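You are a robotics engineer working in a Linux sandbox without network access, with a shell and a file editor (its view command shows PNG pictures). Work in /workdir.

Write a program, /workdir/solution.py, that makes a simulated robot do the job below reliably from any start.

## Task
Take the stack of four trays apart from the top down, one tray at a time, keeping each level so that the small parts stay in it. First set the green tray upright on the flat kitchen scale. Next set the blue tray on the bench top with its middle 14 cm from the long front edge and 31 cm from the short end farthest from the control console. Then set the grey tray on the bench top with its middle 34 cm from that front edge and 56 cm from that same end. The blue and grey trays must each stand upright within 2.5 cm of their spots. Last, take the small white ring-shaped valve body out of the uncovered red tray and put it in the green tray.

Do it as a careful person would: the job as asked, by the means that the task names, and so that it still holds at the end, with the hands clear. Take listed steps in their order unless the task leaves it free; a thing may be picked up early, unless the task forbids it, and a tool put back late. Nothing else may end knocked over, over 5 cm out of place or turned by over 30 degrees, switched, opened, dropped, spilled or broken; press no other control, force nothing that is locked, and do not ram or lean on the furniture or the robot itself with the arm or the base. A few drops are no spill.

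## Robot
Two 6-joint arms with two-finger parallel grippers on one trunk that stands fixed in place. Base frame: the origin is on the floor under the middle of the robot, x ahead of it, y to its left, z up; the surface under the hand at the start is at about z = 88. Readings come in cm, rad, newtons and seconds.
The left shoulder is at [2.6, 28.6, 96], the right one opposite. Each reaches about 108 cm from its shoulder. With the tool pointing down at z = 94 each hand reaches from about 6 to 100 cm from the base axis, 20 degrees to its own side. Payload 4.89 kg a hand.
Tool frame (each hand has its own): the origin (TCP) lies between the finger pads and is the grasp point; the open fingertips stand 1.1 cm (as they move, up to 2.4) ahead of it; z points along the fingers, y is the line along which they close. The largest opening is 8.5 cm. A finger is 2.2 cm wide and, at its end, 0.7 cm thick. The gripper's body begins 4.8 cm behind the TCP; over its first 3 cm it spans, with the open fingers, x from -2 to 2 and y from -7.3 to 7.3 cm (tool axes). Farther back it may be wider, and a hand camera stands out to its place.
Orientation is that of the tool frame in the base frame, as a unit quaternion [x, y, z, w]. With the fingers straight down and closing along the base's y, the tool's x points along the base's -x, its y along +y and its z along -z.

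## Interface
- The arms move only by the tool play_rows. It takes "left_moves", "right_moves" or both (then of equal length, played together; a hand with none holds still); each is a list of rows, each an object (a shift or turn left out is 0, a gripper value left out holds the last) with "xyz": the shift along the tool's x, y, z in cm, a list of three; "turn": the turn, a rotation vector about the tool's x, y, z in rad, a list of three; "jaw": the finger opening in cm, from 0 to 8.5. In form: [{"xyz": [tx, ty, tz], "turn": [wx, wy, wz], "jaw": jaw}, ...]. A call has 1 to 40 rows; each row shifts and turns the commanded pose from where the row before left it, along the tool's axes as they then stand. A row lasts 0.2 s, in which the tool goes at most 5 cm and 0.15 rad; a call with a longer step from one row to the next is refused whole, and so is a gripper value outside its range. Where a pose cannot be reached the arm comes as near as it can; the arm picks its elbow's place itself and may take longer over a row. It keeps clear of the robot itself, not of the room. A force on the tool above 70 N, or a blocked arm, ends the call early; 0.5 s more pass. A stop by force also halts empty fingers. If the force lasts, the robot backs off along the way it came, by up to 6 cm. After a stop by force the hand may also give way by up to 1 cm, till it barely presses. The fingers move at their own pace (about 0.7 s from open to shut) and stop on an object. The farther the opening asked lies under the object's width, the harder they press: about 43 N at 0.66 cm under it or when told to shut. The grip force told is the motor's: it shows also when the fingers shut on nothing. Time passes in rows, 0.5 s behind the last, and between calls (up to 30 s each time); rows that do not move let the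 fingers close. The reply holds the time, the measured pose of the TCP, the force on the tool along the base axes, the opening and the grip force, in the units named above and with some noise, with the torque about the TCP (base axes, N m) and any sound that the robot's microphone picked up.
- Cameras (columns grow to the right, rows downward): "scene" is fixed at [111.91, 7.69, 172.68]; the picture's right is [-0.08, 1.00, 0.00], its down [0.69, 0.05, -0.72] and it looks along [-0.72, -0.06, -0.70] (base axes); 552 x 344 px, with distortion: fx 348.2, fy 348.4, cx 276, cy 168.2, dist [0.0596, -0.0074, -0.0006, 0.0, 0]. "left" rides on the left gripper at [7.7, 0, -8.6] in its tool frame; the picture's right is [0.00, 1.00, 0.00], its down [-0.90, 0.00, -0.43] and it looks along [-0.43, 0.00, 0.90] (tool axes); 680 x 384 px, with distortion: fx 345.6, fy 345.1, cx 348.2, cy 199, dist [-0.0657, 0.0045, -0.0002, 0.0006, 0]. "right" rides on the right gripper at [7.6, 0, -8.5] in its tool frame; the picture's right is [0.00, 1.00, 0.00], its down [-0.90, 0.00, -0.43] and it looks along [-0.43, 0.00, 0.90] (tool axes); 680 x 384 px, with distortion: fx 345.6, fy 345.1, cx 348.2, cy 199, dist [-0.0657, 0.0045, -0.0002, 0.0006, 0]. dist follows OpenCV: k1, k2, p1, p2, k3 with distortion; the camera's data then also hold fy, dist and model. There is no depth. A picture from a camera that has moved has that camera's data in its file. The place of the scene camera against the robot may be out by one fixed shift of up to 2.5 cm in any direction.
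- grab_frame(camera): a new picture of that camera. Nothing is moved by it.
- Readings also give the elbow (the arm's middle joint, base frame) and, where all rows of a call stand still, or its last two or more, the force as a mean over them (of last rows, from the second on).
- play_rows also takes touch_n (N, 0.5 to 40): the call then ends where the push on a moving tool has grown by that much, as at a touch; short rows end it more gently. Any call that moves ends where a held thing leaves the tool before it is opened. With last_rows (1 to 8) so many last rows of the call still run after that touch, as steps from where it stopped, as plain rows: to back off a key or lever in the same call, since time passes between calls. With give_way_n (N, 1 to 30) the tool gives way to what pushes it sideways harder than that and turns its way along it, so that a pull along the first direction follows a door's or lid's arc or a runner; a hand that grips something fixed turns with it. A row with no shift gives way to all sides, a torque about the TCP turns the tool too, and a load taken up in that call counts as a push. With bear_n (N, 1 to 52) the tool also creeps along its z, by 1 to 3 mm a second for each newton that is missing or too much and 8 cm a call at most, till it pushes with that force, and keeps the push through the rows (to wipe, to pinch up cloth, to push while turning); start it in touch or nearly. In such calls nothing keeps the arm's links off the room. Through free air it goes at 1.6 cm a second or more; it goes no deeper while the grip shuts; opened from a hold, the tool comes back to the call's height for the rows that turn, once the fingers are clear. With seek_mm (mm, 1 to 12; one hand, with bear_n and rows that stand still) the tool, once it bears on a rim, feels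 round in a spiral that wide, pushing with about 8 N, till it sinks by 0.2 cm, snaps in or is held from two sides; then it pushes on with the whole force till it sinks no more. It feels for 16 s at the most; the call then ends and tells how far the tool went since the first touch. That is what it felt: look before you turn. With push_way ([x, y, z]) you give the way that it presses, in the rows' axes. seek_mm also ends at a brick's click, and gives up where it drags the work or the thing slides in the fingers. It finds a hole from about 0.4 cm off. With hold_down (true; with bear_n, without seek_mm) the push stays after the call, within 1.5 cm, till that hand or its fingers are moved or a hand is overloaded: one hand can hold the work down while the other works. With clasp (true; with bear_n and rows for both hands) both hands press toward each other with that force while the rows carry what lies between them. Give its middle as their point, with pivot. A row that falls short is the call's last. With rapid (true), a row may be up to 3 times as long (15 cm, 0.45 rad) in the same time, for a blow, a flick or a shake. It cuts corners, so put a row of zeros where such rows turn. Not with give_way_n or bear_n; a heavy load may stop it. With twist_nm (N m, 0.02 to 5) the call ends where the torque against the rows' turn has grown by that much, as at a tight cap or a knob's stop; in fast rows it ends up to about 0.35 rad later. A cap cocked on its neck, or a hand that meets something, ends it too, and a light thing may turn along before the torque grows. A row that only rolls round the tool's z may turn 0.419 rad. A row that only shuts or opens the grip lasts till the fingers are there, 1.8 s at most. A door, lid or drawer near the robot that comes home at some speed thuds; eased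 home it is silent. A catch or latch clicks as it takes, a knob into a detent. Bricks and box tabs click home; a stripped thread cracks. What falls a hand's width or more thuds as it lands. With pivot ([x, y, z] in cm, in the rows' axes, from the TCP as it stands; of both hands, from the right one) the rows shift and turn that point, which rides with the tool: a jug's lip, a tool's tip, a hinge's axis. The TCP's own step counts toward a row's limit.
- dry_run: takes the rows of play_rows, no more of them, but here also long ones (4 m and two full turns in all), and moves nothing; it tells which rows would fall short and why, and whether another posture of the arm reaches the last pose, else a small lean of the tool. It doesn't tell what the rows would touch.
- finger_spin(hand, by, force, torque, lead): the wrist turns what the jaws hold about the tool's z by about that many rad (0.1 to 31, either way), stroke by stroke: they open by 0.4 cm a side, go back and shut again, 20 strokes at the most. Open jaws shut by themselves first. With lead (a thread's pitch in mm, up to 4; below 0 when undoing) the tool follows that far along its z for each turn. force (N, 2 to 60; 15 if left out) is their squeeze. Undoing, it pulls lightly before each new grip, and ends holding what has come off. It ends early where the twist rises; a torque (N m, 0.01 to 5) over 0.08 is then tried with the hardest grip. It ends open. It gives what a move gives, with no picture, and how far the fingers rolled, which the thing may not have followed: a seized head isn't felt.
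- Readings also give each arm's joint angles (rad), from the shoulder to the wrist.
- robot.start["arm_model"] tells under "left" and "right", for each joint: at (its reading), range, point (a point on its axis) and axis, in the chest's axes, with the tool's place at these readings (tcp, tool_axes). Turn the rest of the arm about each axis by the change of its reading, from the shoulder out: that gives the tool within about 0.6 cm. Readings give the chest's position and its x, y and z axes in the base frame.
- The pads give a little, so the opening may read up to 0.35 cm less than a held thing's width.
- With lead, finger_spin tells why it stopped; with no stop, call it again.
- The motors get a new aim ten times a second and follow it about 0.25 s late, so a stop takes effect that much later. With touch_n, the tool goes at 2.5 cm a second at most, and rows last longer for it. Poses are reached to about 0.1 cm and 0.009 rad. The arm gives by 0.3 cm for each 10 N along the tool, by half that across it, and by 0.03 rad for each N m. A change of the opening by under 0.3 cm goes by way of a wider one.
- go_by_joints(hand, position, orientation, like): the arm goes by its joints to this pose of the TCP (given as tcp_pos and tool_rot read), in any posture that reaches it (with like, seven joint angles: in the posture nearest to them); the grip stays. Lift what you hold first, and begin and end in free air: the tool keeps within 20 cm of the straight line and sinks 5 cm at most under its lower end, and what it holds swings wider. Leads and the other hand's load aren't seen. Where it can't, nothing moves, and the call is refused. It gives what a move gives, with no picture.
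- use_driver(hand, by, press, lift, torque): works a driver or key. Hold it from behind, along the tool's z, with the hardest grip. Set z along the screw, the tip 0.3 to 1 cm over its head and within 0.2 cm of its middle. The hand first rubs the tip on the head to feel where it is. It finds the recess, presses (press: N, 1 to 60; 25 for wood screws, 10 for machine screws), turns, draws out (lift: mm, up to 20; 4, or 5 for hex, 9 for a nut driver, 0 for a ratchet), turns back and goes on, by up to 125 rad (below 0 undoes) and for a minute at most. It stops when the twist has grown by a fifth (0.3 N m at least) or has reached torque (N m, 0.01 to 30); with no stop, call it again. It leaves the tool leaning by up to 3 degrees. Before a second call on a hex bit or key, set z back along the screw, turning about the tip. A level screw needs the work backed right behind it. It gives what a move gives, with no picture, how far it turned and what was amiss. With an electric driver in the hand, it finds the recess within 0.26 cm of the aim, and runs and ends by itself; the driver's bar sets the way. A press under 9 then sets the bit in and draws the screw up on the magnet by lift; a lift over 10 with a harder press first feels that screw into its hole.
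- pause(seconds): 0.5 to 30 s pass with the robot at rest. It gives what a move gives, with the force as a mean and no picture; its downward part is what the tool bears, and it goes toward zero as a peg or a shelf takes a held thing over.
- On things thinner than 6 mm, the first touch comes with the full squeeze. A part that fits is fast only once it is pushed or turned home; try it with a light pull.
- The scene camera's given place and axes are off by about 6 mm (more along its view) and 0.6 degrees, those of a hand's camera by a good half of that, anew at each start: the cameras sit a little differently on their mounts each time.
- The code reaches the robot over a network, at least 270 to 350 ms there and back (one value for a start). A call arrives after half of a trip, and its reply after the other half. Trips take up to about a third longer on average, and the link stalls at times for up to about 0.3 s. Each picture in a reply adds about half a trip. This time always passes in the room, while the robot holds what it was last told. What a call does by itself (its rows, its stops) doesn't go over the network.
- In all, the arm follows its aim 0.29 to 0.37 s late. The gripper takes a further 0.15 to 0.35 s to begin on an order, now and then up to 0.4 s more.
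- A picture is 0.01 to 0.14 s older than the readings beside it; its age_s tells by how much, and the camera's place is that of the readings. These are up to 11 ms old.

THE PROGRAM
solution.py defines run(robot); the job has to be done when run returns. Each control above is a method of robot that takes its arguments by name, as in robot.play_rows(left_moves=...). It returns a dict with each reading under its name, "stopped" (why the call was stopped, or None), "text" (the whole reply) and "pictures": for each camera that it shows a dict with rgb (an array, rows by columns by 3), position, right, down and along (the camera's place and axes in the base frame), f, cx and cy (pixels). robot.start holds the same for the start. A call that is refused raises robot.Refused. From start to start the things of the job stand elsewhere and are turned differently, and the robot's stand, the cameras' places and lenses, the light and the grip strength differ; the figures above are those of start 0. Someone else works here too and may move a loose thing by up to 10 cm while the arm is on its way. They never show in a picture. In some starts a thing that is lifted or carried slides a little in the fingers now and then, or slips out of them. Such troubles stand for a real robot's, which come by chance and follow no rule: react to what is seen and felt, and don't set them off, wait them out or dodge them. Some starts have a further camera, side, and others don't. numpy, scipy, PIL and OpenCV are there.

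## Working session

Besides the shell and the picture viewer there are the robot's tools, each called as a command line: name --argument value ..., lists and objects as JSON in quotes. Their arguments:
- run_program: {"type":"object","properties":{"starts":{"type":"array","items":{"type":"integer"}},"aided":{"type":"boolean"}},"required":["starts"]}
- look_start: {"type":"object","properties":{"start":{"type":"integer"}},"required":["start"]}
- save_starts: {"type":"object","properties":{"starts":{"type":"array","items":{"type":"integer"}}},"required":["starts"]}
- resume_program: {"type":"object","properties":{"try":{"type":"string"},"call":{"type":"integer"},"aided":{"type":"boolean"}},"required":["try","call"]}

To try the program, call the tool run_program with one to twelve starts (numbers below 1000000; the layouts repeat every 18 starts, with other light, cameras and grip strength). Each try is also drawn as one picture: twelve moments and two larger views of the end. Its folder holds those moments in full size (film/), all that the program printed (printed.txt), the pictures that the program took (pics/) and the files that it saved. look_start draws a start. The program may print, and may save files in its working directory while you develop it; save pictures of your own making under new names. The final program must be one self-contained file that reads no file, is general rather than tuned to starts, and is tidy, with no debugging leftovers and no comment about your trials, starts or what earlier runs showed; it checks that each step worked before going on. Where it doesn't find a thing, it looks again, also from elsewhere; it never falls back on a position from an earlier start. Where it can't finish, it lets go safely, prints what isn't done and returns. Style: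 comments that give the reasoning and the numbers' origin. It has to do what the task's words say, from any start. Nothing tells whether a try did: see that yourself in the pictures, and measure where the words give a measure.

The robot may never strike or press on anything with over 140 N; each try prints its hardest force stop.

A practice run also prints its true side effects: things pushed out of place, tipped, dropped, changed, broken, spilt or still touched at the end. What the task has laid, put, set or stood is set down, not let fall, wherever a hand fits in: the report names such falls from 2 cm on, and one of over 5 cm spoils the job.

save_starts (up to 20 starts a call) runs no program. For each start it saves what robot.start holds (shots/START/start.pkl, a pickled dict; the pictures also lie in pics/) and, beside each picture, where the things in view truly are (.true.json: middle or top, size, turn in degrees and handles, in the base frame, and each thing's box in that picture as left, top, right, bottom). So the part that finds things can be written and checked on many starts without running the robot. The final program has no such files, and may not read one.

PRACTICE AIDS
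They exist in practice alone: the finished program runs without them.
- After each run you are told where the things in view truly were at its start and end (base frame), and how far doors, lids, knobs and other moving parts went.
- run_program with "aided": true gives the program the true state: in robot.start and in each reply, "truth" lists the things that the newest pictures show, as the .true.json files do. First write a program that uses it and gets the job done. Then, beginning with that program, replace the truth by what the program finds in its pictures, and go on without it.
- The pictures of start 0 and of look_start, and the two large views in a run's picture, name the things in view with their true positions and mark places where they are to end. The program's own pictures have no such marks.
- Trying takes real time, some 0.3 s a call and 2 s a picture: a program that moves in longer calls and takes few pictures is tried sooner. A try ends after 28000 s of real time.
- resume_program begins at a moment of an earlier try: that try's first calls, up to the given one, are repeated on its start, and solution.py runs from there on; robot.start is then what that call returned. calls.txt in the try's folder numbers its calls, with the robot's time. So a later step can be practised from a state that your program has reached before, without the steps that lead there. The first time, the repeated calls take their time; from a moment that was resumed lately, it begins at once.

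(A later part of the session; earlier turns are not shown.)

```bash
        self.left, self.right = Hand(robot, "left"), Hand(robot, "right")
        self.where = {}  # the latest known pose of each thing
        self.corner = None  # the bench's corner, x across the bench and y along it

    def take_turn(self, hand):
        """The hands share the space over the stack, so the other one leaves it."""
        other = self.right if hand is self.left else self.left
        if other.aim.p[1] * other.sign < 40 or other.aim.p[0] > 40:
            other.park()

    # Looking

    def locate(self, hand, thing, near=None):
        """Find a thing, starting where it should be and looking farther afield.

        The answer always comes from a view straight down on the thing, where all
        four inner walls show.
        """
        near = np.array(self.where[thing].p if near is None else near, float)
        rests = [0.0] if thing is SCALE else [0.0, SCALE.height] + [k * RED.height for k in (1, 2, 3)]
        heights = sorted((BENCH_Z + rest + thing.height for rest in rests), key=lambda z: abs(z - near[2]))
        if thing in self.where and self.confirm(hand, thing, near):
            return self.where[thing]
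        for place in self.lookouts(hand, near):
            if not hand.travel(looking_at(place, 48)):
                continue
            view = hand.look()
            for z in heights:
                pose = find_thing(view, thing, np.r_[place[:2], z], 26)
                if pose is not None and self.confirm(hand, thing, pose.p):
                    return self.where[thing]
        raise Trouble(f"the {thing.name} was not found")

    @staticmethod
    def lookouts(hand, near):
        """Places on the bench to look down on, covering the hand's reach, nearest first.

        They stop short of the tall machines at the back and at the console's end.
        """
        places = [np.array([x, y * hand.sign, BENCH_Z]) for x in (42, 55, 68) for y in (-10, 10, 30, 48)]
        first = np.r_[np.clip(near[:2], [35, -48], [68, 48]), BENCH_Z]
        return [first] + sorted(places, key=lambda place: gap(place, near))

    def confirm(self, hand, thing, near, distance=30, yaw=0.0):
        """Look straight down on near, and note the thing's pose if it is about there."""
        for _ in range(3):
            if not hand.travel(looking_at(near, distance, yaw)):
                return False
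            pose = find_thing(hand.look(), thing, near, 12)
            if pose is None:
                return False
            if gap(pose.p, near) < 3:
                self.note(thing, pose)
                return True
            near = pose.p
        return False

    def note(self, thing, pose):
        """Record a pose. A tray on the stack also tells where those under it are."""
        self.where[thing] = pose
        if thing in STACK:
            under = STACK[STACK.index(thing) + 1:]
            foot = pose.p[2] - thing.height
            if abs(foot - BENCH_Z - sum(tray.height for tray in under)) < 1.5 and pose.tilt < 0.07:
                for tray in under:
                    # The grey tray lies crosswise to the others.
                    turn = np.pi / 2 * ((tray is GREY) != (thing is GREY))
                    self.where[tray] = level([*pose.p[:2], foot], pose.yaw + turn)
                    foot -= tray.height

    def calibrate(self, hand):
        """Measure how the hand's camera sits, from three views of the top tray.

        Its given place can be a centimetre out: too much for the narrow pinch.
        """
        self.take_turn(hand)
        for _ in range(ATTEMPTS):
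            between_hands = [45, 0, BENCH_Z + sum(tray.height for tray in STACK)]
            top = self.locate(hand, GREEN, None if GREEN in self.where else between_hands).p
            sightings = []
            for distance, yaw, lean in ((22, 0.0, CAMERA_LEAN), (26, -1.2, 0.0), (26, 1.2, 0.0)):
                if hand.travel(looking_at(top, distance, yaw, lean)):
                    view = hand.look()
                    sightings.append((view, find_thing(view, GREEN, top, 5)))
            if len(sightings) == 3 and all(pose is not None for _, pose in sightings):
                error = mount_correction(sightings, GREEN)
                if error is not None:
                    hand.mount_error = error
                    return
        raise Trouble(f"the {hand.side} camera could not be calibrated")

    def measure_edge(self, hand, stands):
        """The edge on which two views agree, from (tool pose, search frame) pairs.

        A line at another height would shift between the views.
        """
        found = []
        for tool, around in stands:
            edge = find_bench_edge(hand.look(), around) if hand.travel(tool) else None
            if edge is None:
                continue
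            for other in found:
                if abs(other.local(edge.p)[0]) < 0.5 and abs(wrap(edge.yaw - other.yaw)) < 0.025:
                    return level((edge.p + other.p) / 2, other.yaw + wrap(edge.yaw - other.yaw) / 2)
            found.append(edge)
        raise Trouble("an edge of the bench was not found")

    def survey_bench(self):
        """Find the corner between the front edge and the end far from the console.

        The console is built onto the bench's left part, as seen from its front,
        so that end is the right-hand one. The camera stands outside each edge,
        beginning with the likeliest stands.
        """
        hand, z = self.right, BENCH_Z + 38
        self.take_turn(hand)
        front = self.measure_edge(hand, [
            (tool_at([x, y, z]), level([x + 5, y - 5, BENCH_Z], np.pi))
            for x, y in ((29, -28), (23, -24), (35, -26), (26, -14), (42, -20), (20, -32))])
        across = wrap(front.yaw + np.pi)
        stands = []
        for y in (-76, -86, -66, -94, -56, -46):
            x = front.p[0] + 22 - (y - front.p[1]) * np.tan(across)
            stands.append((looking_at([x, y, BENCH_Z], 49), level([x, y + 15, BENCH_Z], across - np.pi / 2)))
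        end = self.measure_edge(hand, stands)
        if abs(wrap(end.yaw + np.pi / 2 - across)) > 0.05:
            raise Trouble("the bench's edges were not found square to each other")
        self.corner = level(front.at([0, front.local(end.p)[1], 0]), across)

    # Carrying

    def route(self, thing, start, goal):
        """Level poses for a carried thing, as low as the things below it allow."""
        count = int(gap(start.p, goal.p)) + 2
        poses = [level(start.p + t * (goal.p - start.p), start.yaw + t * wrap(goal.yaw - start.yaw))
                 for t in np.linspace(0, 1, count)]
        feet = np.full(count, BENCH_Z + CARRY_HEIGHT)
        feet[0] = max(feet[0], start.p[2] - thing.height + CLEARANCE)
        for i, pose in enumerate(poses):
            for other, other_pose in self.where.items():
                if other is not thing and overlap(thing, pose, other, other_pose, 2.5):
                    feet[i] = max(feet[i], other_pose.p[2] + CLEARANCE)
        # Steps in height become ramps of 2 to 1, on the free side of each step.
        index = np.arange(count)
        feet = (feet - 2.0 * np.abs(index[:, None] - index)).max(axis=1)
        return [pose.raised(foot + thing.height - pose.p[2]) for pose, foot in zip(poses, feet)]

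    @staticmethod
    def holds(hand, thing):
        """Whether the opening fits the thing; empty jaws shut to under 0.1 cm."""
        low, high = (1.8, 3.3) if thing is VALVE else (0.12, 0.6)
        return low < hand.opening < high

    def grasp(self, hand, thing, tool, opening):
        """Come in along the fingers by touch and shut them; True if they hold the thing."""
        approach = 5.0
        if not hand.move(tool @ level([0, 0, -approach]), jaw=opening):
            return False
        hand.feel(approach, step=0.5)
        # A stop more than 1 cm short is a finger standing on something.
        if np.linalg.norm(hand.tool.p - tool.p) < 1.0:
            hand.jaw(0.0)
            if self.holds(hand, thing):
                hand.load = thing
                return True
        self.release(hand, opening)
        return False

    @staticmethod
    def release(hand, opening):
        hand.jaw(opening)
        hand.load = None
        hand.move(hand.aim @ level([0, 0, -7.0]), speed=1.5)

    def carry(self, hand, start, goal):
        """Bring the load from start to just over goal; False if it got lost."""
        thing, grip = hand.load, start.inverse() @ hand.aim
        route = [pose @ grip for pose in self.route(thing, start, goal)]
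        # The lift is a call of its own, so that the grip is checked before the trip.
        for leg, speed in ((route[:1], 0.8), (route[1:], 2.0)):
            arrived = hand.move(*leg, speed=speed)
            if not arrived:
                hand.jaw(0.0)
            if not self.holds(hand, thing):
                hand.load = None
                self.where[thing] = (hand.tool @ grip.inverse())
                hand.move(hand.aim.raised(8))
                return False
            if not arrived:
                raise Trouble(f"the arm was stopped while it carried the {thing.name}")
        self.where[thing] = route[-1] @ grip.inverse()
        return True

    def set_down(self, hand, goal, opening):
        """Lower the load until it stands, 1.5 cm beyond its place at the most."""
        thing = hand.load
        hand.feel(self.where[thing].p[2] - goal.p[2] + 1.5)
        self.release(hand, opening)
        self.where[thing] = goal

    # Trays

    def goal_of(self, tray):
        """The pose at which a tray is to stand, turned as little as will do."""
        yaw = self.where[tray].yaw
        if tray is GREEN:
            scale = self.where[SCALE]
            return level(scale.at([PAN_X, 0, 0]) + tray.height * UP, yaw + wrap(scale.yaw - yaw, np.pi))
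        spot = self.corner.at([*SPOTS[tray], tray.height])
        yaw += wrap(self.corner.yaw - yaw, np.pi / 2)
        # Square to the bench; crosswise or a little off if another thing is in the way.
        shifts = [(0, 0)] + [(1.2 * np.cos(a), 1.2 * np.sin(a)) for a in np.arange(8) * np.pi / 4]
        for shift, turn in product(shifts, (0, np.pi / 2)):
            goal = level(spot + [*shift, 0], yaw + turn)
            if not any(overlap(tray, goal, other, pose, 0.5)
                       for other, pose in self.where.items() if other is not tray):
                return goal
        raise Trouble(f"the spot for the {tray.name} is taken")

    def in_place(self, tray):
        pose = self.where[tray]
        foot = pose.p[2] - tray.height
        if tray is GREEN:
            x, y, _ = self.where[SCALE].local(pose.p)
            placed = abs(x - PAN_X) < 0.9 and abs(y) < 1.8 and abs(foot - self.where[SCALE].p[2]) < 0.8
        else:
            off = gap(pose.p, self.corner.at([*SPOTS[tray], 0]))
            placed = off < SPOT_TOLERANCE - MEASURING_ERROR and abs(foot - BENCH_Z) < 1.0
        return placed and pose.tilt < 0.06

    @staticmethod
    def pinch(hand, tray, pose, goal):
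        """The tool pose on the plain wall that will face the hand's own side of the robot."""
        base = np.array([0.0, 20.0 * hand.sign, BENCH_Z])
        wall = min((-1, 1), key=lambda sign: gap(goal.at([sign, 0, 0]), base + [0, 20 * hand.sign, 0]))
        point = [wall * (tray.half[0] + tray.wall / 2), 0, TIP - PINCH_DEPTH]
        grips = [tool_at(point, turn) for turn in (-np.pi / 2, np.pi / 2)]
        # Of the two ways round, take the one that winds the wrist less. The small
        # bias settles the tie with the camera on the side away from the machines.
        return pose @ min(grips, key=lambda grip: max(abs(tool_angles(p @ grip)[0] - 0.2) for p in (pose, goal)))

    def place_tray(self, hand, tray):
        self.take_turn(hand)
        for attempt in range(ATTEMPTS + 1):
            if tray is GREEN:
                self.locate(hand, SCALE, None if SCALE in self.where else [60, 35, BENCH_Z + SCALE.height])
            pose = self.locate(hand, tray)
            if self.in_place(tray):
                return
            if attempt == ATTEMPTS:
                break
            if pose.tilt > 0.6:
                raise Trouble(f"the {tray.name} has tipped over")
            # A last look from close by, in case the tray was moved meanwhile.
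            yaw = tool_angles(self.pinch(hand, tray, pose, self.goal_of(tray)))[0]
            if not self.confirm(hand, tray, pose.p, 22, yaw):
                continue
            pose, goal = self.where[tray], self.goal_of(tray)
            if pose.tilt < 0.06:  # within the error of the fit
                pose = level(pose.p, pose.yaw)
            if self.grasp(hand, tray, self.pinch(hand, tray, pose, goal), PINCH_OPENING):
                if self.carry(hand, pose, goal):
                    self.set_down(hand, goal, PINCH_OPENING)
        raise Trouble(f"the {tray.name} did not come to stand in its place")

    # Valve body

    def valve_in(self, hand, tray):
        """The middle of the valve body if it lies in this tray, else None."""
        pose = self.locate(hand, tray)
        found = valves_in_tray(hand.look(), tray, pose)
        return found[0] if found else None

    def move_valve(self):
        hand = self.left
        self.take_turn(hand)
        for attempt in range(ATTEMPTS + 1):
            if self.valve_in(hand, GREEN) is not None:
                return
            middle = self.valve_in(hand, RED)
            if middle is None or attempt == ATTEMPTS:
                continue
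            if not hand.travel(looking_at(middle, 22)):
                continue
            found = valves_in_tray(hand.look(), RED, self.where[RED])
            if not found:
                continue
            middle = found[0]
            start = level(middle + VALVE.height / 2 * UP)
            goal = level(self.where[GREEN].p + (TRAY_FLOOR + VALVE.height - GREEN.height) * UP)
            if self.grasp(hand, VALVE, tool_at(start.p + (TIP + 0.3 - VALVE.height) * UP), 4.4):
                if self.carry(hand, start, goal):
                    self.set_down(hand, goal, 3.8)
        raise Trouble("the valve body did not get into the green tray")

    def prepare(self):
        self.calibrate(self.right)
        self.survey_bench()
        self.calibrate(self.left)


def run(robot):
    job = Job(robot)
    job.prepare()
    job.place_tray(job.left, GREEN)
    job.place_tray(job.right, BLUE)
    job.place_tray(job.right, GREY)
    job.move_valve()
    job.left.park()
E
cat > dev/wrap.py <<'E'


# ===== dev wrapper =====
import pickle as _pk, traceback as _tb, time as _tm
np.set_printoptions(precision=2, suppress=True, linewidth=200)
def _log(*a):
    with open('log.txt', 'a') as f: print(*a, file=f)
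_N = {'green tray': 'passed tray', 'blue tray': 'housing tray', 'grey tray': 'sample tray', 'red tray': 'scrap tray', 'scale': 'kitchen scale', 'valve body': 'valve body'}
_S = {'truth': None, 'n': 0, 'pic': None}
def _true(name):
    t = _S['truth']
    if t is None: return []
    return [x for x in (t if isinstance(t, list) else t['things']) if x['name'] == name]
class _Robot:
    def __init__(s, r): s.r = r; s.start = r.start; s.Refused = r.Refused
    def __getattr__(s, k): return getattr(s.r, k)
    def grab_frame(s, camera):
        o = s.r.grab_frame(camera=camera); _S['truth'] = o.get('truth'); _S['pic'] = o['pictures'][camera]; return o
    def play_rows(s, **k):
        o = s.r.play_rows(**k); h = 'left' if 'left_moves' in k else 'right'
        _S['truth'] = o.get('truth')
        _log(f"  {o['clock']:6.1f} {h} {len(k[h+'_moves'])} rows {'T' if 'touch_n' in k else ''} at", o[h+'_tcp_pos'], 'w', o[h+'_width'], 'F', o[h+'_contact_force'], (o['stopped'] or '')[:150])
        return o
_look = Hand.look
def _look2(self, *a, **k):
    v = _look(self, *a, **k); _S['n'] += 1
    _pk.dump(dict(pic=_S['pic'], truth=_S['truth'], mount=self.mount_error, free=v.free.astype(bool), tool=(self.tool.p, self.tool.R), opening=self.opening), open(f"v{_S['n']:02d}.pkl", 'wb'))
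    _log('  LOOK', _S['n'], self.side); return v
Hand.look = _look2
_fit = fit_pose
def fit_pose(view, thing, rough):
    p, s = _fit(view, thing, rough); t = _true(_N[thing.name]); e = ''
    if t: e = 'ERR %s' % (p.p - np.r_[t[0]['centre'][:2], t[0]['foot_top_z'][1]])
    _log('  FIT', _S['n'], thing.name, p.p, 'yaw %.1f tilt %.1f sup %.2f' % (np.degrees(p.yaw), np.degrees(p.tilt), s), e); return p, s
def _spy(name):
    f = globals()[name]
    def g(*a, **k):
        r = f(*a, **k); _log('  ' + name.upper(), _S['n'], (r.p, round(np.degrees(r.yaw), 2)) if isinstance(r, Pose) else r); return r
    globals()[name] = g
for _n in ('mount_correction', 'find_bench_edge', 'valves_in_tray', 'valves_on_bench', 'agreement'):
    if _n in globals(): _spy(_n)
def _spym(name):
    f = getattr(Job, name)
    def g(self, *a, **k):
        _log(name.upper(), *[getattr(x, 'name', getattr(x, 'side', '')) for x in a]); r = f(self, *a, **k)
        if name == 'survey_bench':
            _log('CORNER', self.corner.p, round(np.degrees(self.corner.yaw), 2), [np.array(t['top'][:2]) - [22, 96] for t in _true('bench top')])
        if isinstance(r, (bool, np.bool_)): _log('  ->', name, r)
        return r
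    setattr(Job, name, g)
for _n in ('calibrate', 'survey_bench', 'place_tray', 'move_valve', 'grasp', 'carry', 'set_down', 'in_place'): _spym(_n)
_run = run
def run(robot):
    try: _run(_Robot(robot))
    except Exception:
        _log(_tb.format_exc()); print(_tb.format_exc()[-400:])
E
cat dev/main.py dev/wrap.py > solution.py; python3 -c "import solution"
```

```text
(no output)
```

run_program --starts '[0]' --aided true

```text
start 0: the program ran to its end; ended at 133 s after 57 calls; force stops 0; side effects: none; picture: runs/007_start0/film.png
truly, at the start (base frame, cm): passed tray middle [41.5, -5.0, 103.5], turned 0.0 degrees; kitchen scale pan top [66.3, 34.0, 89.8], turned -90.0 degrees; housing tray middle [41.5, -5.0, 99.2], turned 0.0 degrees; bench top top [55.0, 30.0, 88.0], turned -90.0 degrees; sample tray middle [41.5, -5.0, 94.7], turned -90.0 degrees; connector housing middle [44.3, -0.2, 98.1], turned -27.0 degrees; connector housing middle [38.5, -0.2, 98.1], turned -2.0 degrees; valve body middle [45.5, -2.0, 94.0], turned -56.0 degrees; connector housing middle [38.5, -10.2, 98.1], turned -9.0 degrees; kitchen scale tare button middle [55.9, 28.5, 89.9], slid to -0.0 (shut 0.0, open 0.2); connector housing middle [44.3, -10.2, 98.1], turned 3.0 degrees; valve body middle [45.5, -8.0, 94.0], turned -39.0 degrees; scrap tray middle [41.5, -5.0, 90.2], turned 0.0 degrees; kitchen scale middle [64.5, 34.0, 88.9], turned -90.0 degrees
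truly, at the end (base frame, cm): passed tray middle [41.5, -5.0, 103.5], turned 0.0 degrees; kitchen scale pan top [66.3, 34.0, 89.8], turned -90.0 degrees; housing tray middle [41.5, -5.0, 99.2], turned 0.0 degrees; bench top top [55.0, 30.0, 88.0], turned -90.0 degrees; sample tray middle [41.5, -5.0, 94.7], turned -90.0 degrees; connector housing middle [44.3, -10.2, 98.1], turned 3.0 degrees; connector housing middle [38.5, -10.2, 98.1], turned -9.0 degrees; valve body middle [45.5, -8.0, 94.0], turned -39.0 degrees; valve body middle [45.5, -2.0, 94.0], turned -56.0 degrees; scrap tray middle [41.5, -5.0, 90.2], turned 0.0 degrees
truly, parts that move: kitchen scale tare button slides from 0 (shut) to 2 (open) mm: -0 at the start, -0 to -0 on the way, -0 at the end; sealing screw turns from 0 (shut) to 1980 (open) degrees: 0 at the start, 0 to 0 on the way, 0 at the end; seal test button slides from 0 (shut) to 4 (open) mm: -0 at the start, -0 to -0 on the way, -0 at the end; right press button slides from 0 (shut) to 4 (open) mm: -0 at the start, -0 to -0 on the way, -0 at the end
      ~^^^^^^^^^^^^^^^
  File "solution.py", line 767, in place_tray
    self.locate(hand, SCALE, None if SCALE in self.where else [60, 35, BENCH_Z + SCALE.height])
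    ~~~~~~~~~~~^^^^^^^^^^^^^^^^^^^^^^^^^^^^^^^^^^^^^^^^^^^^^^^^^^^^^^^^^^^^^^^^^^^^^^^^^^^^^^^^
  File "solution.py", line 553, in locate
    raise Trouble(f"the {thing.name} was not found")
<run_path>.Trouble: the scale was not found
```

```bash
cd /workdir; wc -l dev/*.py solution.py; cat dev/main.py
```

```text
   22 dev/cam0.py
   15 dev/data.py
  830 dev/main.py
   12 dev/mont.py
   38 dev/motion0.py
   17 dev/t1.py
  198 dev/vision.py
   56 dev/wrap.py
  886 solution.py
 2074 total
"""Take a stack of four trays apart and move the valve body into the green tray.

A tray is wider than the jaws, so a hand pinches the middle of one of its two
plain walls from above (the other two carry a lip) and keeps the tool upright,
which keeps the tray level. The left hand serves the scale, the right hand the
two spots on the bench. Everything is found with the hand cameras, because the
scene camera may be far off or hidden. Each step is a loop of look, move and look
again, so a thing that slid, fell or was moved is simply taken up anew.

Lengths are in cm, angles in rad, forces in N, places in the base frame.
"""
from dataclasses import dataclass, replace
from itertools import product

import cv2
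import numpy as np
from scipy import ndimage
from scipy.optimize import least_squares
from scipy.spatial.transform import Rotation

BENCH_Z = 88.0  # from the robot's data sheet; things are set down by touch
UP = np.array([0.0, 0.0, 1.0])


@dataclass(frozen=True)
class Thing:
    """A thing that shows from above as a rectangle darker than its border.

    Its frame lies in the middle of its top. A tray's x axis crosses its plain
    walls; the scale's points away from its display.
    """
    name: str
    half: tuple  # half sizes of the rectangle: a tray's opening, the scale's top
    wall: float  # width of the rim at the ends of x
    lip: float  # width of the rim at the ends of y
    height: float
    hue: float = None  # in degrees; None for grey and black

    @property
    def outer(self):
        return np.add(self.half, (self.wall, self.lip))


# The sizes were measured on the things themselves.
GREEN = Thing("green tray", (8.4, 5.4), 0.25, 0.9, 4.0, 115)
BLUE = Thing("blue tray", (6.4, 8.4), 0.25, 0.9, 4.5, 222)
GREY = Thing("grey tray", (6.4, 8.4), 0.25, 0.9, 4.5)
RED = Thing("red tray", (6.4, 8.4), 0.25, 0.9, 4.5, 0)
SCALE = Thing("scale", (11.0, 8.5), 0.0, 0.0, 1.8)
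VALVE = Thing("valve body", (1.3, 1.3), 0.0, 0.0, 2.3)
STACK = (GREEN, BLUE, GREY, RED)  # from the top down
TRAY_FLOOR = 0.3  # thickness of a tray's floor
DISPLAY_X = -8.5  # the scale's display and tare key lie this far from its middle

# The tare key reaches to x = -7.7 and the scale ends at x = 11. Centred at 2.3,
# the 17.3 cm tray stands wholly on the scale and 1.3 cm clear of the key.
PAN_X = 2.3

# From the task: (distance from the front edge, distance from the short end).
SPOTS = {BLUE: (14.0, 31.0), GREY: (34.0, 56.0)}
SPOT_TOLERANCE = 2.5
MEASURING_ERROR = 0.8  # allowance for the measured edges and the measured tray

TIP = 2.4  # the shut fingertips stand this far ahead of the TCP (data sheet)
PINCH_DEPTH = 3.0  # most of the pad bears, and the tips stay above a tray's floor
PINCH_OPENING = 2.0  # the inner finger fits the 2 cm between wall and parts
CLEARANCE = 2.5  # over other things; leaves room for a load that slides down
CARRY_HEIGHT = 4.0  # over the bench: clears flat clutter, yet a fall is short
TOUCH = 4.0  # well above the force noise of 0.5 N
ATTEMPTS = 5


class Trouble(Exception):
    """A step that cannot be finished."""


# ------------------------------------------------------------------ geometry

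@dataclass(frozen=True, eq=False)
class Pose:
    p: np.ndarray
    R: np.ndarray

    def at(self, local):
        return self.p + np.asarray(local, float) @ self.R.T

    def local(self, points):
        return (np.asarray(points, float) - self.p) @ self.R

    def __matmul__(self, other):
        return Pose(self.at(other.p), self.R @ other.R)

    def inverse(self):
        return Pose(-self.p @ self.R, self.R.T)

    def raised(self, by):
        return Pose(self.p + by * UP, self.R)

    def nudged(self, step):
        """Shifted by step[:3] and turned by the rotation vector step[3:]."""
        return Pose(self.p + step[:3], Rotation.from_rotvec(step[3:]).as_matrix() @ self.R)

    @property
    def yaw(self):
        return np.arctan2(self.R[1, 0], self.R[0, 0])

    @property
    def tilt(self):
        return np.arccos(np.clip(self.R[2, 2], -1, 1))


def level(point, yaw=0.0):
    return Pose(np.array(point, float), Rotation.from_euler("z", yaw).as_matrix())


def wrap(angle, period=2 * np.pi):
    return (angle + period / 2) % period - period / 2


def gap(a, b):
    """The distance between two points, seen from above."""
    return np.linalg.norm(np.subtract(a, b)[:2])


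def grid(pose, half, step):
    """Points in the pose's xy plane; x runs down the rows of the array."""
    x, y = (np.arange(-round(h / s), round(h / s) + 1) * s
            for h, s in zip(half, np.broadcast_to(step, 2)))
    return pose.at(np.stack(np.broadcast_arrays(x[:, None], y[None, :], 0.0), -1))


def overlap(thing, pose, other, other_pose, margin):
    """Whether two things come nearer than margin, seen from above."""
    a = (tuple(pose.p[:2]), tuple(2 * (thing.outer + margin)), np.degrees(pose.yaw))
    b = (tuple(other_pose.p[:2]), tuple(2 * other.outer), np.degrees(other_pose.yaw))
    return cv2.rotatedRectangleIntersection(a, b)[0] != cv2.INTERSECT_NONE


# ------------------------------------------------------------------ pictures

@dataclass(frozen=True, eq=False)
class Camera:
    pose: Pose  # its axes: the picture's right, its down, the line of sight
    focal: np.ndarray
    centre: np.ndarray
    dist: np.ndarray

    def mounted(self, error):
        """This camera with a mounting error (shift and turn in its own axes)."""
        return replace(self, pose=self.pose @ level([0, 0, 0]).nudged(error))

    def project(self, points):
        local = self.pose.local(points)
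        x, y = np.moveaxis(local[..., :2] / np.maximum(local[..., 2:], 1e-3), -1, 0)
        k1, k2, p1, p2, k3 = self.dist
        r2 = np.minimum(x * x + y * y, 3.0)  # far outside, the lens model folds back
        gain = 1 + r2 * (k1 + r2 * (k2 + r2 * k3))
        bent = np.stack([x * gain + 2 * p1 * x * y + p2 * (r2 + 2 * x * x),
                         y * gain + p1 * (r2 + 2 * y * y) + 2 * p2 * x * y], -1)
        return np.clip(bent * self.focal + self.centre, -1e4, 1e4)


class View:
    """A hand camera's picture, to be sampled at points of the room."""

    def __init__(self, picture, mount_error):
        axes = np.array([picture[key] for key in ("right", "down", "along")], float).T
        self.camera = Camera(
            Pose(np.array(picture["position"], float), axes),
            np.array([picture["f"], picture.get("fy", picture["f"])]),
            np.array([picture["cx"], picture["cy"]]),
            np.array(picture.get("dist", np.zeros(5)), float)).mounted(mount_error)
        rgb = cv2.GaussianBlur(np.asarray(picture["rgb"], np.float32) / 255, (0, 0), 0.7)
        self.hsv = cv2.cvtColor(rgb, cv2.COLOR_RGB2HSV)
        # In logarithms a contrast does not depend on exposure or colour cast;
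        # the offset keeps the grain of dark parts from counting as contrast.
        self.log_rgb = np.log(rgb + 0.06)
        self.light = np.log(rgb.mean(axis=2) + 0.06)
        self.free = np.zeros(self.light.shape, np.float32)
        self.free[2:-2, 2:-2] = 1

    def hide(self, corners):
        """Leave out the part of the picture that a convex body covers."""
        cv2.fillConvexPoly(self.free, cv2.convexHull(self.camera.project(corners).astype(np.int32)), 0)

    def sample(self, image, points):
        pixels = self.camera.project(points).astype(np.float32)
        return cv2.remap(image, pixels[..., 0], pixels[..., 1], cv2.INTER_LINEAR)

    def shows(self, points):
        return self.sample(self.free, points) > 0.99

    def colour(self, hue):
        """1 where the picture has this hue, or, for None, hardly any colour."""
        h, s, v = cv2.split(self.hsv)
        if hue is None:
            return (s < 0.3).astype(np.float32)
        return ((np.abs(wrap(h - hue, 360)) < 32) & (s > 0.3) & (v > 0.08)).astype(np.float32)


def rough_poses(view, thing, near, radius):
    """The likeliest level poses of a thing whose top is at the height of near.

    A pose scores by how much of the rectangle's four sides is brighter outside
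    than inside, and by how much of its inside has the thing's colour.
    """
    step = 0.4
    reach = radius + np.hypot(*thing.half)
    cells = [round(h / step) for h in thing.half]
    box = [2 * c for c in cells]
    layers = np.dstack([view.light, view.free, view.colour(thing.hue) * view.free])
    scored = []
    for yaw in np.radians(np.arange(-90, 90, 5)):
        points = grid(level(near, yaw), (reach, reach), step)
        light, free, colour = cv2.split(view.sample(layers, points))
        usable = cv2.erode(free, np.ones((3, 3))) > 0.99
        sides = np.zeros_like(light)
        for axis, sign in product((0, 1), (-1, 1)):
            rise = np.where(usable, sign * np.gradient(light, axis=axis), 0)
            edge = np.clip(ndimage.maximum_filter1d(rise, 3, axis) / 0.08, 0, 1)
            along = ndimage.uniform_filter1d(edge, box[1 - axis] - 3, 1 - axis)
            sides += np.roll(along, -sign * cells[axis], axis) / 4
        share = ndimage.uniform_filter(colour, box) / np.maximum(ndimage.uniform_filter(free, box), 0.5)
        within = np.linalg.norm(points - near, axis=2) <= radius
        score = ndimage.gaussian_filter(sides * share ** 2 * within, 0.7)
        best = np.unravel_index(score.argmax(), score.shape)
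        scored.append((score[best], level(points[best], yaw)))
    poses = []
    for score, pose in sorted(scored, key=lambda s: -s[0]):
        if score > 0.25 and all(gap(pose.p, p.p) > 2 or abs(wrap(pose.yaw - p.yaw, np.pi)) > 0.3
                                for p in poses):
            poses.append(pose)
    return poses[:3]


class Edges:
    """The edges that a view shows within width of a thing's expected outline."""
    PER_LINE = 20

    def __init__(self, view, thing, pose, width):
        self.camera = view.camera
        self.points, normals, inner = self._outline(thing)
        offsets = np.linspace(-width, width, 2 * round(width / 0.04) + 1)
        across = pose.at(self.points[:, None] + offsets[:, None] * normals[:, None])
        half_step = 0.08 * (normals @ pose.R.T)[:, None]
        change = view.sample(view.log_rgb, across + half_step) - view.sample(view.log_rgb, across - half_step)
        # The rim is lit and the walls inside are shaded; the outer edge may
        # stand against anything, so there any change of colour counts.
        strength = np.where(inner[:, None], change.mean(axis=2), np.abs(change).max(axis=2))
        peak = (strength >= ndimage.maximum_filter1d(strength, 3, 1)) & (strength > 0.025)
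        peak[:, [0, -1]] = False
        merit = peak * np.minimum(strength, 0.25) * np.exp(-0.5 * (offsets / width) ** 2)
        self.seen = view.shows(across).all(axis=1)
        self.hit = self.seen & peak.any(axis=1)
        self.pixels = self.camera.project(across[np.arange(len(across)), merit.argmax(axis=1)])
        # A miss is measured square to the edge in the picture, and scaled to cm.
        placed = pose.at(self.points)
        tangent = (self.camera.project(pose.at(self.points + 0.1 * np.cross(UP, normals)))
                   - self.camera.project(placed))
        size = np.linalg.norm(placed - self.camera.pose.p, axis=1) / self.camera.focal[0]
        self.square = tangent[:, ::-1] * [1, -1] * (size / (np.linalg.norm(tangent, axis=1) + 1e-9))[:, None]

    def _outline(self, thing):
        """Points on the four inner lines, then on the outer ones, with normals."""
        lines = [(0, thing.half[0], True), (1, thing.half[1], True)]
        if thing.lip:
            lines.append((1, thing.outer[1], False))
        if thing.hue is not None:  # a grey wall's outer edge is lost against the bench
            lines.append((0, thing.outer[0], False))
        corner = 0.6 if thing.lip else 2.2  # the scale's corners are rounded
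        points, normals, inner = [], [], []
        for (axis, offset, is_inner), sign in product(lines, (-1, 1)):
            normal, along = sign * np.eye(3)[axis], np.eye(3)[1 - axis]
            for t in np.linspace(-1, 1, self.PER_LINE) * (thing.half[1 - axis] - corner):
                points.append(offset * normal + t * along)
                normals.append(normal)
                inner.append(is_inner)
        return np.array(points), np.array(normals), np.array(inner)

    def misses(self, pose, camera=None):
        """How far each edge lies from the outline at this pose; 0 where none was hit."""
        expected = (camera or self.camera).project(pose.at(self.points))
        return ((expected - self.pixels) * self.square).sum(axis=1) * self.hit

    def support(self, pose):
        """The share of the visible outline that is there; 0 if a whole side lacks."""
        good = self.hit & (np.abs(self.misses(pose)) < 0.15)
        per_side = good.reshape(-1, self.PER_LINE)[:4].mean(axis=1)
        return good.sum() / self.seen.sum() if per_side.min() >= 0.25 else 0.0


def fit_pose(view, thing, rough):
    """Draw the outline onto the picture's edges: the full pose and its support."""
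    pose = rough
    for width in (0.9, 0.6, 0.4, 0.3, 0.2):
        edges = Edges(view, thing, pose, width)

        def cost(step):
            trial = pose.nudged(step)
            # Weak pulls to the rough place and to level steady a partial view.
            return np.r_[edges.misses(trial), 0.03 * (trial.p - rough.p), 0.5 * trial.R[:2, 2]]

        pose = pose.nudged(least_squares(cost, np.zeros(6), loss="soft_l1", f_scale=width / 5, max_nfev=12).x)
    return pose, edges.support(pose)


def find_thing(view, thing, near, radius):
    """The thing's pose, or None. Chance edges support under half of an outline."""
    best, best_support = None, 0.65
    for rough in rough_poses(view, thing, near, radius):
        pose, support = fit_pose(view, thing, rough)
        if support > best_support and abs(pose.p[2] - near[2]) < 3.5:
            best, best_support = pose, support
        if best_support > 0.85:
            break
    if best is not None and thing is SCALE:
        return face_display(view, best)
    return best


def face_display(view, pose):
    """The scale's pose with the light display at its -x end; None if it has none."""
    def contrast(p):
        middle = p @ level([DISPLAY_X, 0, 0])
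        display, beside = grid(middle, (1.0, 2.5), 0.25), grid(middle @ level([3, 0, 0]), (0.5, 6.0), 0.25)
        return np.median(view.sample(view.light, display)) - np.median(view.sample(view.light, beside))

    pose = max((pose, pose @ level([0, 0, 0], np.pi)), key=contrast)
    return pose if contrast(pose) > 0.15 else None


def mount_correction(sightings, thing):
    """The camera's mounting error, from (view, pose) pairs of one level thing.

    The error turns with the hand and the thing does not, so one pose fits all
< truncated lines 347-522 >
... tip), (inner, -4.0), (inner + 2.6, -4.0)))
        link = (2.0, ((inner, -2.6), (inner + 2.6, -2.6), (inner, -4.8), (7.3, -4.8)))
        for (half_width, profile), sign in product((finger, link), (-1, 1)):
            view.hide(self.tool.at([(x, sign * y, z) for x in (-half_width, half_width) for y, z in profile]))
        return view


# ----------------------------------------------------------------------- job

class Job:
    def __init__(self, robot):
        self.left, self.right = Hand(robot, "left"), Hand(robot, "right")
        self.where = {}  # the latest known pose of each thing
        self.corner = None  # the bench's corner, x across the bench and y along it

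    def take_turn(self, hand):
        """The hands share the space over the stack, so the other one leaves it."""
        other = self.right if hand is self.left else self.left
        if other.aim.p[1] * other.sign < 40 or other.aim.p[0] > 40:
            other.park()

    # Looking

    def locate(self, hand, thing, near=None):
        """Find a thing, starting where it should be and looking farther afield.

        The answer always comes from a view straight down on the thing, where all
        four inner walls show.
        """
        near = np.array(self.where[thing].p if near is None else near, float)
        rests = [0.0] if thing is SCALE else [0.0, SCALE.height] + [k * RED.height for k in (1, 2, 3)]
        heights = sorted((BENCH_Z + rest + thing.height for rest in rests), key=lambda z: abs(z - near[2]))
        if thing in self.where and self.confirm(hand, thing, near):
            return self.where[thing]
        for place in self.lookouts(hand, near):
            if not hand.travel(looking_at(place, 48)):
                continue
            view = hand.look()
            for z in heights:
                pose = find_thing(view, thing, np.r_[place[:2], z], 26)
                if pose is not None and self.confirm(hand, thing, pose.p):
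                    return self.where[thing]
        raise Trouble(f"the {thing.name} was not found")

    @staticmethod
    def lookouts(hand, near):
        """Places on the bench to look down on, covering the hand's reach, nearest first.

        They stop short of the tall machines at the back and at the console's end.
        """
        places = [np.array([x, y * hand.sign, BENCH_Z]) for x in (42, 55, 68) for y in (-10, 10, 30, 48)]
        first = np.r_[np.clip(near[:2], [35, -48], [68, 48]), BENCH_Z]
        return [first] + sorted(places, key=lambda place: gap(place, near))

    def confirm(self, hand, thing, near, distance=30, yaw=0.0):
        """Look straight down on near, and note the thing's pose if it is about there."""
        for _ in range(3):
            if not hand.travel(looking_at(near, distance, yaw)):
                return False
            pose = find_thing(hand.look(), thing, near, 12)
            if pose is None:
                return False
            if gap(pose.p, near) < 3:
                self.note(thing, pose)
                return True
            near = pose.p
        return False

    def note(self, thing, pose):
        """Record a pose. A tray on the stack also tells where those under it are."""
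        self.where[thing] = pose
        if thing in STACK:
            under = STACK[STACK.index(thing) + 1:]
            foot = pose.p[2] - thing.height
            if abs(foot - BENCH_Z - sum(tray.height for tray in under)) < 1.5 and pose.tilt < 0.07:
                for tray in under:
                    # The grey tray lies crosswise to the others.
                    turn = np.pi / 2 * ((tray is GREY) != (thing is GREY))
                    self.where[tray] = level([*pose.p[:2], foot], pose.yaw + turn)
                    foot -= tray.height

    def calibrate(self, hand):
        """Measure how the hand's camera sits, from three views of the top tray.

        Its given place can be a centimetre out: too much for the narrow pinch.
        """
        self.take_turn(hand)
        for _ in range(ATTEMPTS):
            between_hands = [45, 0, BENCH_Z + sum(tray.height for tray in STACK)]
            top = self.locate(hand, GREEN, None if GREEN in self.where else between_hands).p
            sightings = []
            for distance, yaw, lean in ((22, 0.0, CAMERA_LEAN), (26, -1.2, 0.0), (26, 1.2, 0.0)):
                if hand.travel(looking_at(top, distance, yaw, lean)):
                    view = hand.look()
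                    sightings.append((view, find_thing(view, GREEN, top, 5)))
            if len(sightings) == 3 and all(pose is not None for _, pose in sightings):
                error = mount_correction(sightings, GREEN)
                if error is not None:
                    hand.mount_error = error
                    return
        raise Trouble(f"the {hand.side} camera could not be calibrated")

    def measure_edge(self, hand, stands):
        """The edge on which two views agree, from (tool pose, search frame) pairs.

        A line at another height would shift between the views.
        """
        found = []
        for tool, around in stands:
            edge = find_bench_edge(hand.look(), around) if hand.travel(tool) else None
            if edge is None:
                continue
            for other in found:
                if abs(other.local(edge.p)[0]) < 0.5 and abs(wrap(edge.yaw - other.yaw)) < 0.025:
                    return level((edge.p + other.p) / 2, other.yaw + wrap(edge.yaw - other.yaw) / 2)
            found.append(edge)
        raise Trouble("an edge of the bench was not found")

    def survey_bench(self):
        """Find the corner between the front edge and the end far from the console.

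        The console is built onto the bench's left part, as seen from its front,
        so that end is the right-hand one. The camera stands outside each edge,
        beginning with the likeliest stands.
        """
        hand, z = self.right, BENCH_Z + 38
        self.take_turn(hand)
        front = self.measure_edge(hand, [
            (tool_at([x, y, z]), level([x + 5, y - 5, BENCH_Z], np.pi))
            for x, y in ((29, -28), (23, -24), (35, -26), (26, -14), (42, -20), (20, -32))])
        across = wrap(front.yaw + np.pi)
        stands = []
        for y in (-76, -86, -66, -94, -56, -46):
            x = front.p[0] + 22 - (y - front.p[1]) * np.tan(across)
            stands.append((looking_at([x, y, BENCH_Z], 49), level([x, y + 15, BENCH_Z], across - np.pi / 2)))
        end = self.measure_edge(hand, stands)
        if abs(wrap(end.yaw + np.pi / 2 - across)) > 0.05:
            raise Trouble("the bench's edges were not found square to each other")
        self.corner = level(front.at([0, front.local(end.p)[1], 0]), across)

    # Carrying

    def route(self, thing, start, goal):
        """Level poses for a carried thing, as low as the things below it allow."""
        count = int(gap(start.p, goal.p)) + 2
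        poses = [level(start.p + t * (goal.p - start.p), start.yaw + t * wrap(goal.yaw - start.yaw))
                 for t in np.linspace(0, 1, count)]
        feet = np.full(count, BENCH_Z + CARRY_HEIGHT)
        feet[0] = max(feet[0], start.p[2] - thing.height + CLEARANCE)
        for i, pose in enumerate(poses):
            for other, other_pose in self.where.items():
                if other is not thing and overlap(thing, pose, other, other_pose, 2.5):
                    feet[i] = max(feet[i], other_pose.p[2] + CLEARANCE)
        # Steps in height become ramps of 2 to 1, on the free side of each step.
        index = np.arange(count)
        feet = (feet - 2.0 * np.abs(index[:, None] - index)).max(axis=1)
        return [pose.raised(foot + thing.height - pose.p[2]) for pose, foot in zip(poses, feet)]

    @staticmethod
    def holds(hand, thing):
        """Whether the opening fits the thing; empty jaws shut to under 0.1 cm."""
        low, high = (1.8, 3.3) if thing is VALVE else (0.12, 0.6)
        return low < hand.opening < high

    def grasp(self, hand, thing, tool, opening):
        """Come in along the fingers by touch and shut them; True if they hold the thing."""
        approach = 5.0
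        if not hand.move(tool @ level([0, 0, -approach]), jaw=opening):
            return False
        hand.feel(approach, step=0.5)
        # A stop more than 1 cm short is a finger standing on something.
        if np.linalg.norm(hand.tool.p - tool.p) < 1.0:
            hand.jaw(0.0)
            if self.holds(hand, thing):
                hand.load = thing
                return True
        self.release(hand, opening)
        return False

    @staticmethod
    def release(hand, opening):
        hand.jaw(opening)
        hand.load = None
        hand.move(hand.aim @ level([0, 0, -7.0]), speed=1.5)

    def carry(self, hand, start, goal):
        """Bring the load from start to just over goal; False if it got lost."""
        thing, grip = hand.load, start.inverse() @ hand.aim
        route = [pose @ grip for pose in self.route(thing, start, goal)]
        # The lift is a call of its own, so that the grip is checked before the trip.
        for leg, speed in ((route[:1], 0.8), (route[1:], 2.0)):
            arrived = hand.move(*leg, speed=speed)
            if not arrived:
                hand.jaw(0.0)
            if not self.holds(hand, thing):
                hand.load = None
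                self.where[thing] = (hand.tool @ grip.inverse())
                hand.move(hand.aim.raised(8))
                return False
            if not arrived:
                raise Trouble(f"the arm was stopped while it carried the {thing.name}")
        self.where[thing] = route[-1] @ grip.inverse()
        return True

    def set_down(self, hand, goal, opening):
        """Lower the load until it stands, 1.5 cm beyond its place at the most."""
        thing = hand.load
        hand.feel(self.where[thing].p[2] - goal.p[2] + 1.5)
        self.release(hand, opening)
        self.where[thing] = goal

    # Trays

    def goal_of(self, tray):
        """The pose at which a tray is to stand, turned as little as will do."""
        yaw = self.where[tray].yaw
        if tray is GREEN:
            scale = self.where[SCALE]
            return level(scale.at([PAN_X, 0, 0]) + tray.height * UP, yaw + wrap(scale.yaw - yaw, np.pi))
        spot = self.corner.at([*SPOTS[tray], tray.height])
        yaw += wrap(self.corner.yaw - yaw, np.pi / 2)
        # Square to the bench; crosswise or a little off if another thing is in the way.
        shifts = [(0, 0)] + [(1.2 * np.cos(a), 1.2 * np.sin(a)) for a in np.arange(8) * np.pi / 4]
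        for shift, turn in product(shifts, (0, np.pi / 2)):
            goal = level(spot + [*shift, 0], yaw + turn)
            if not any(overlap(tray, goal, other, pose, 0.5)
                       for other, pose in self.where.items() if other is not tray):
                return goal
        raise Trouble(f"the spot for the {tray.name} is taken")

    def in_place(self, tray):
        pose = self.where[tray]
        foot = pose.p[2] - tray.height
        if tray is GREEN:
            x, y, _ = self.where[SCALE].local(pose.p)
            placed = abs(x - PAN_X) < 0.9 and abs(y) < 1.8 and abs(foot - self.where[SCALE].p[2]) < 0.8
        else:
            off = gap(pose.p, self.corner.at([*SPOTS[tray], 0]))
            placed = off < SPOT_TOLERANCE - MEASURING_ERROR and abs(foot - BENCH_Z) < 1.0
        return placed and pose.tilt < 0.06

    @staticmethod
    def pinch(hand, tray, pose, goal):
        """The tool pose on the plain wall that will face the hand's own side of the robot."""
        base = np.array([0.0, 20.0 * hand.sign, BENCH_Z])
        wall = min((-1, 1), key=lambda sign: gap(goal.at([sign, 0, 0]), base + [0, 20 * hand.sign, 0]))
        point = [wall * (tray.half[0] + tray.wall / 2), 0, TIP - PINCH_DEPTH]
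        grips = [tool_at(point, turn) for turn in (-np.pi / 2, np.pi / 2)]
        # Of the two ways round, take the one that winds the wrist less. The small
        # bias settles the tie with the camera on the side away from the machines.
        return pose @ min(grips, key=lambda grip: max(abs(tool_angles(p @ grip)[0] - 0.2) for p in (pose, goal)))

    def place_tray(self, hand, tray):
        self.take_turn(hand)
        for attempt in range(ATTEMPTS + 1):
            if tray is GREEN:
                self.locate(hand, SCALE, None if SCALE in self.where else [60, 35, BENCH_Z + SCALE.height])
            pose = self.locate(hand, tray)
            if self.in_place(tray):
                return
            if attempt == ATTEMPTS:
                break
            if pose.tilt > 0.6:
                raise Trouble(f"the {tray.name} has tipped over")
            # A last look from close by, in case the tray was moved meanwhile.
            yaw = tool_angles(self.pinch(hand, tray, pose, self.goal_of(tray)))[0]
            if not self.confirm(hand, tray, pose.p, 22, yaw):
                continue
            pose, goal = self.where[tray], self.goal_of(tray)
            if pose.tilt < 0.06:  # within the error of the fit
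                pose = level(pose.p, pose.yaw)
            if self.grasp(hand, tray, self.pinch(hand, tray, pose, goal), PINCH_OPENING):
                if self.carry(hand, pose, goal):
                    self.set_down(hand, goal, PINCH_OPENING)
        raise Trouble(f"the {tray.name} did not come to stand in its place")

    # Valve body

    def valve_in(self, hand, tray):
        """The middle of the valve body if it lies in this tray, else None."""
        pose = self.locate(hand, tray)
        found = valves_in_tray(hand.look(), tray, pose)
        return found[0] if found else None

    def move_valve(self):
        hand = self.left
        self.take_turn(hand)
        for attempt in range(ATTEMPTS + 1):
            if self.valve_in(hand, GREEN) is not None:
                return
            middle = self.valve_in(hand, RED)
            if middle is None or attempt == ATTEMPTS:
                continue
            if not hand.travel(looking_at(middle, 22)):
                continue
            found = valves_in_tray(hand.look(), RED, self.where[RED])
            if not found:
                continue
            middle = found[0]
            start = level(middle + VALVE.height / 2 * UP)
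            goal = level(self.where[GREEN].p + (TRAY_FLOOR + VALVE.height - GREEN.height) * UP)
            if self.grasp(hand, VALVE, tool_at(start.p + (TIP + 0.3 - VALVE.height) * UP), 4.4):
                if self.carry(hand, start, goal):
                    self.set_down(hand, goal, 3.8)
        raise Trouble("the valve body did not get into the green tray")

    def prepare(self):
        self.calibrate(self.right)
        self.survey_bench()
        self.calibrate(self.left)


def run(robot):
    job = Job(robot)
    job.prepare()
    job.place_tray(job.left, GREEN)
    job.place_tray(job.right, BLUE)
    job.place_tray(job.right, GREY)
    job.move_valve()
    job.left.park()
```

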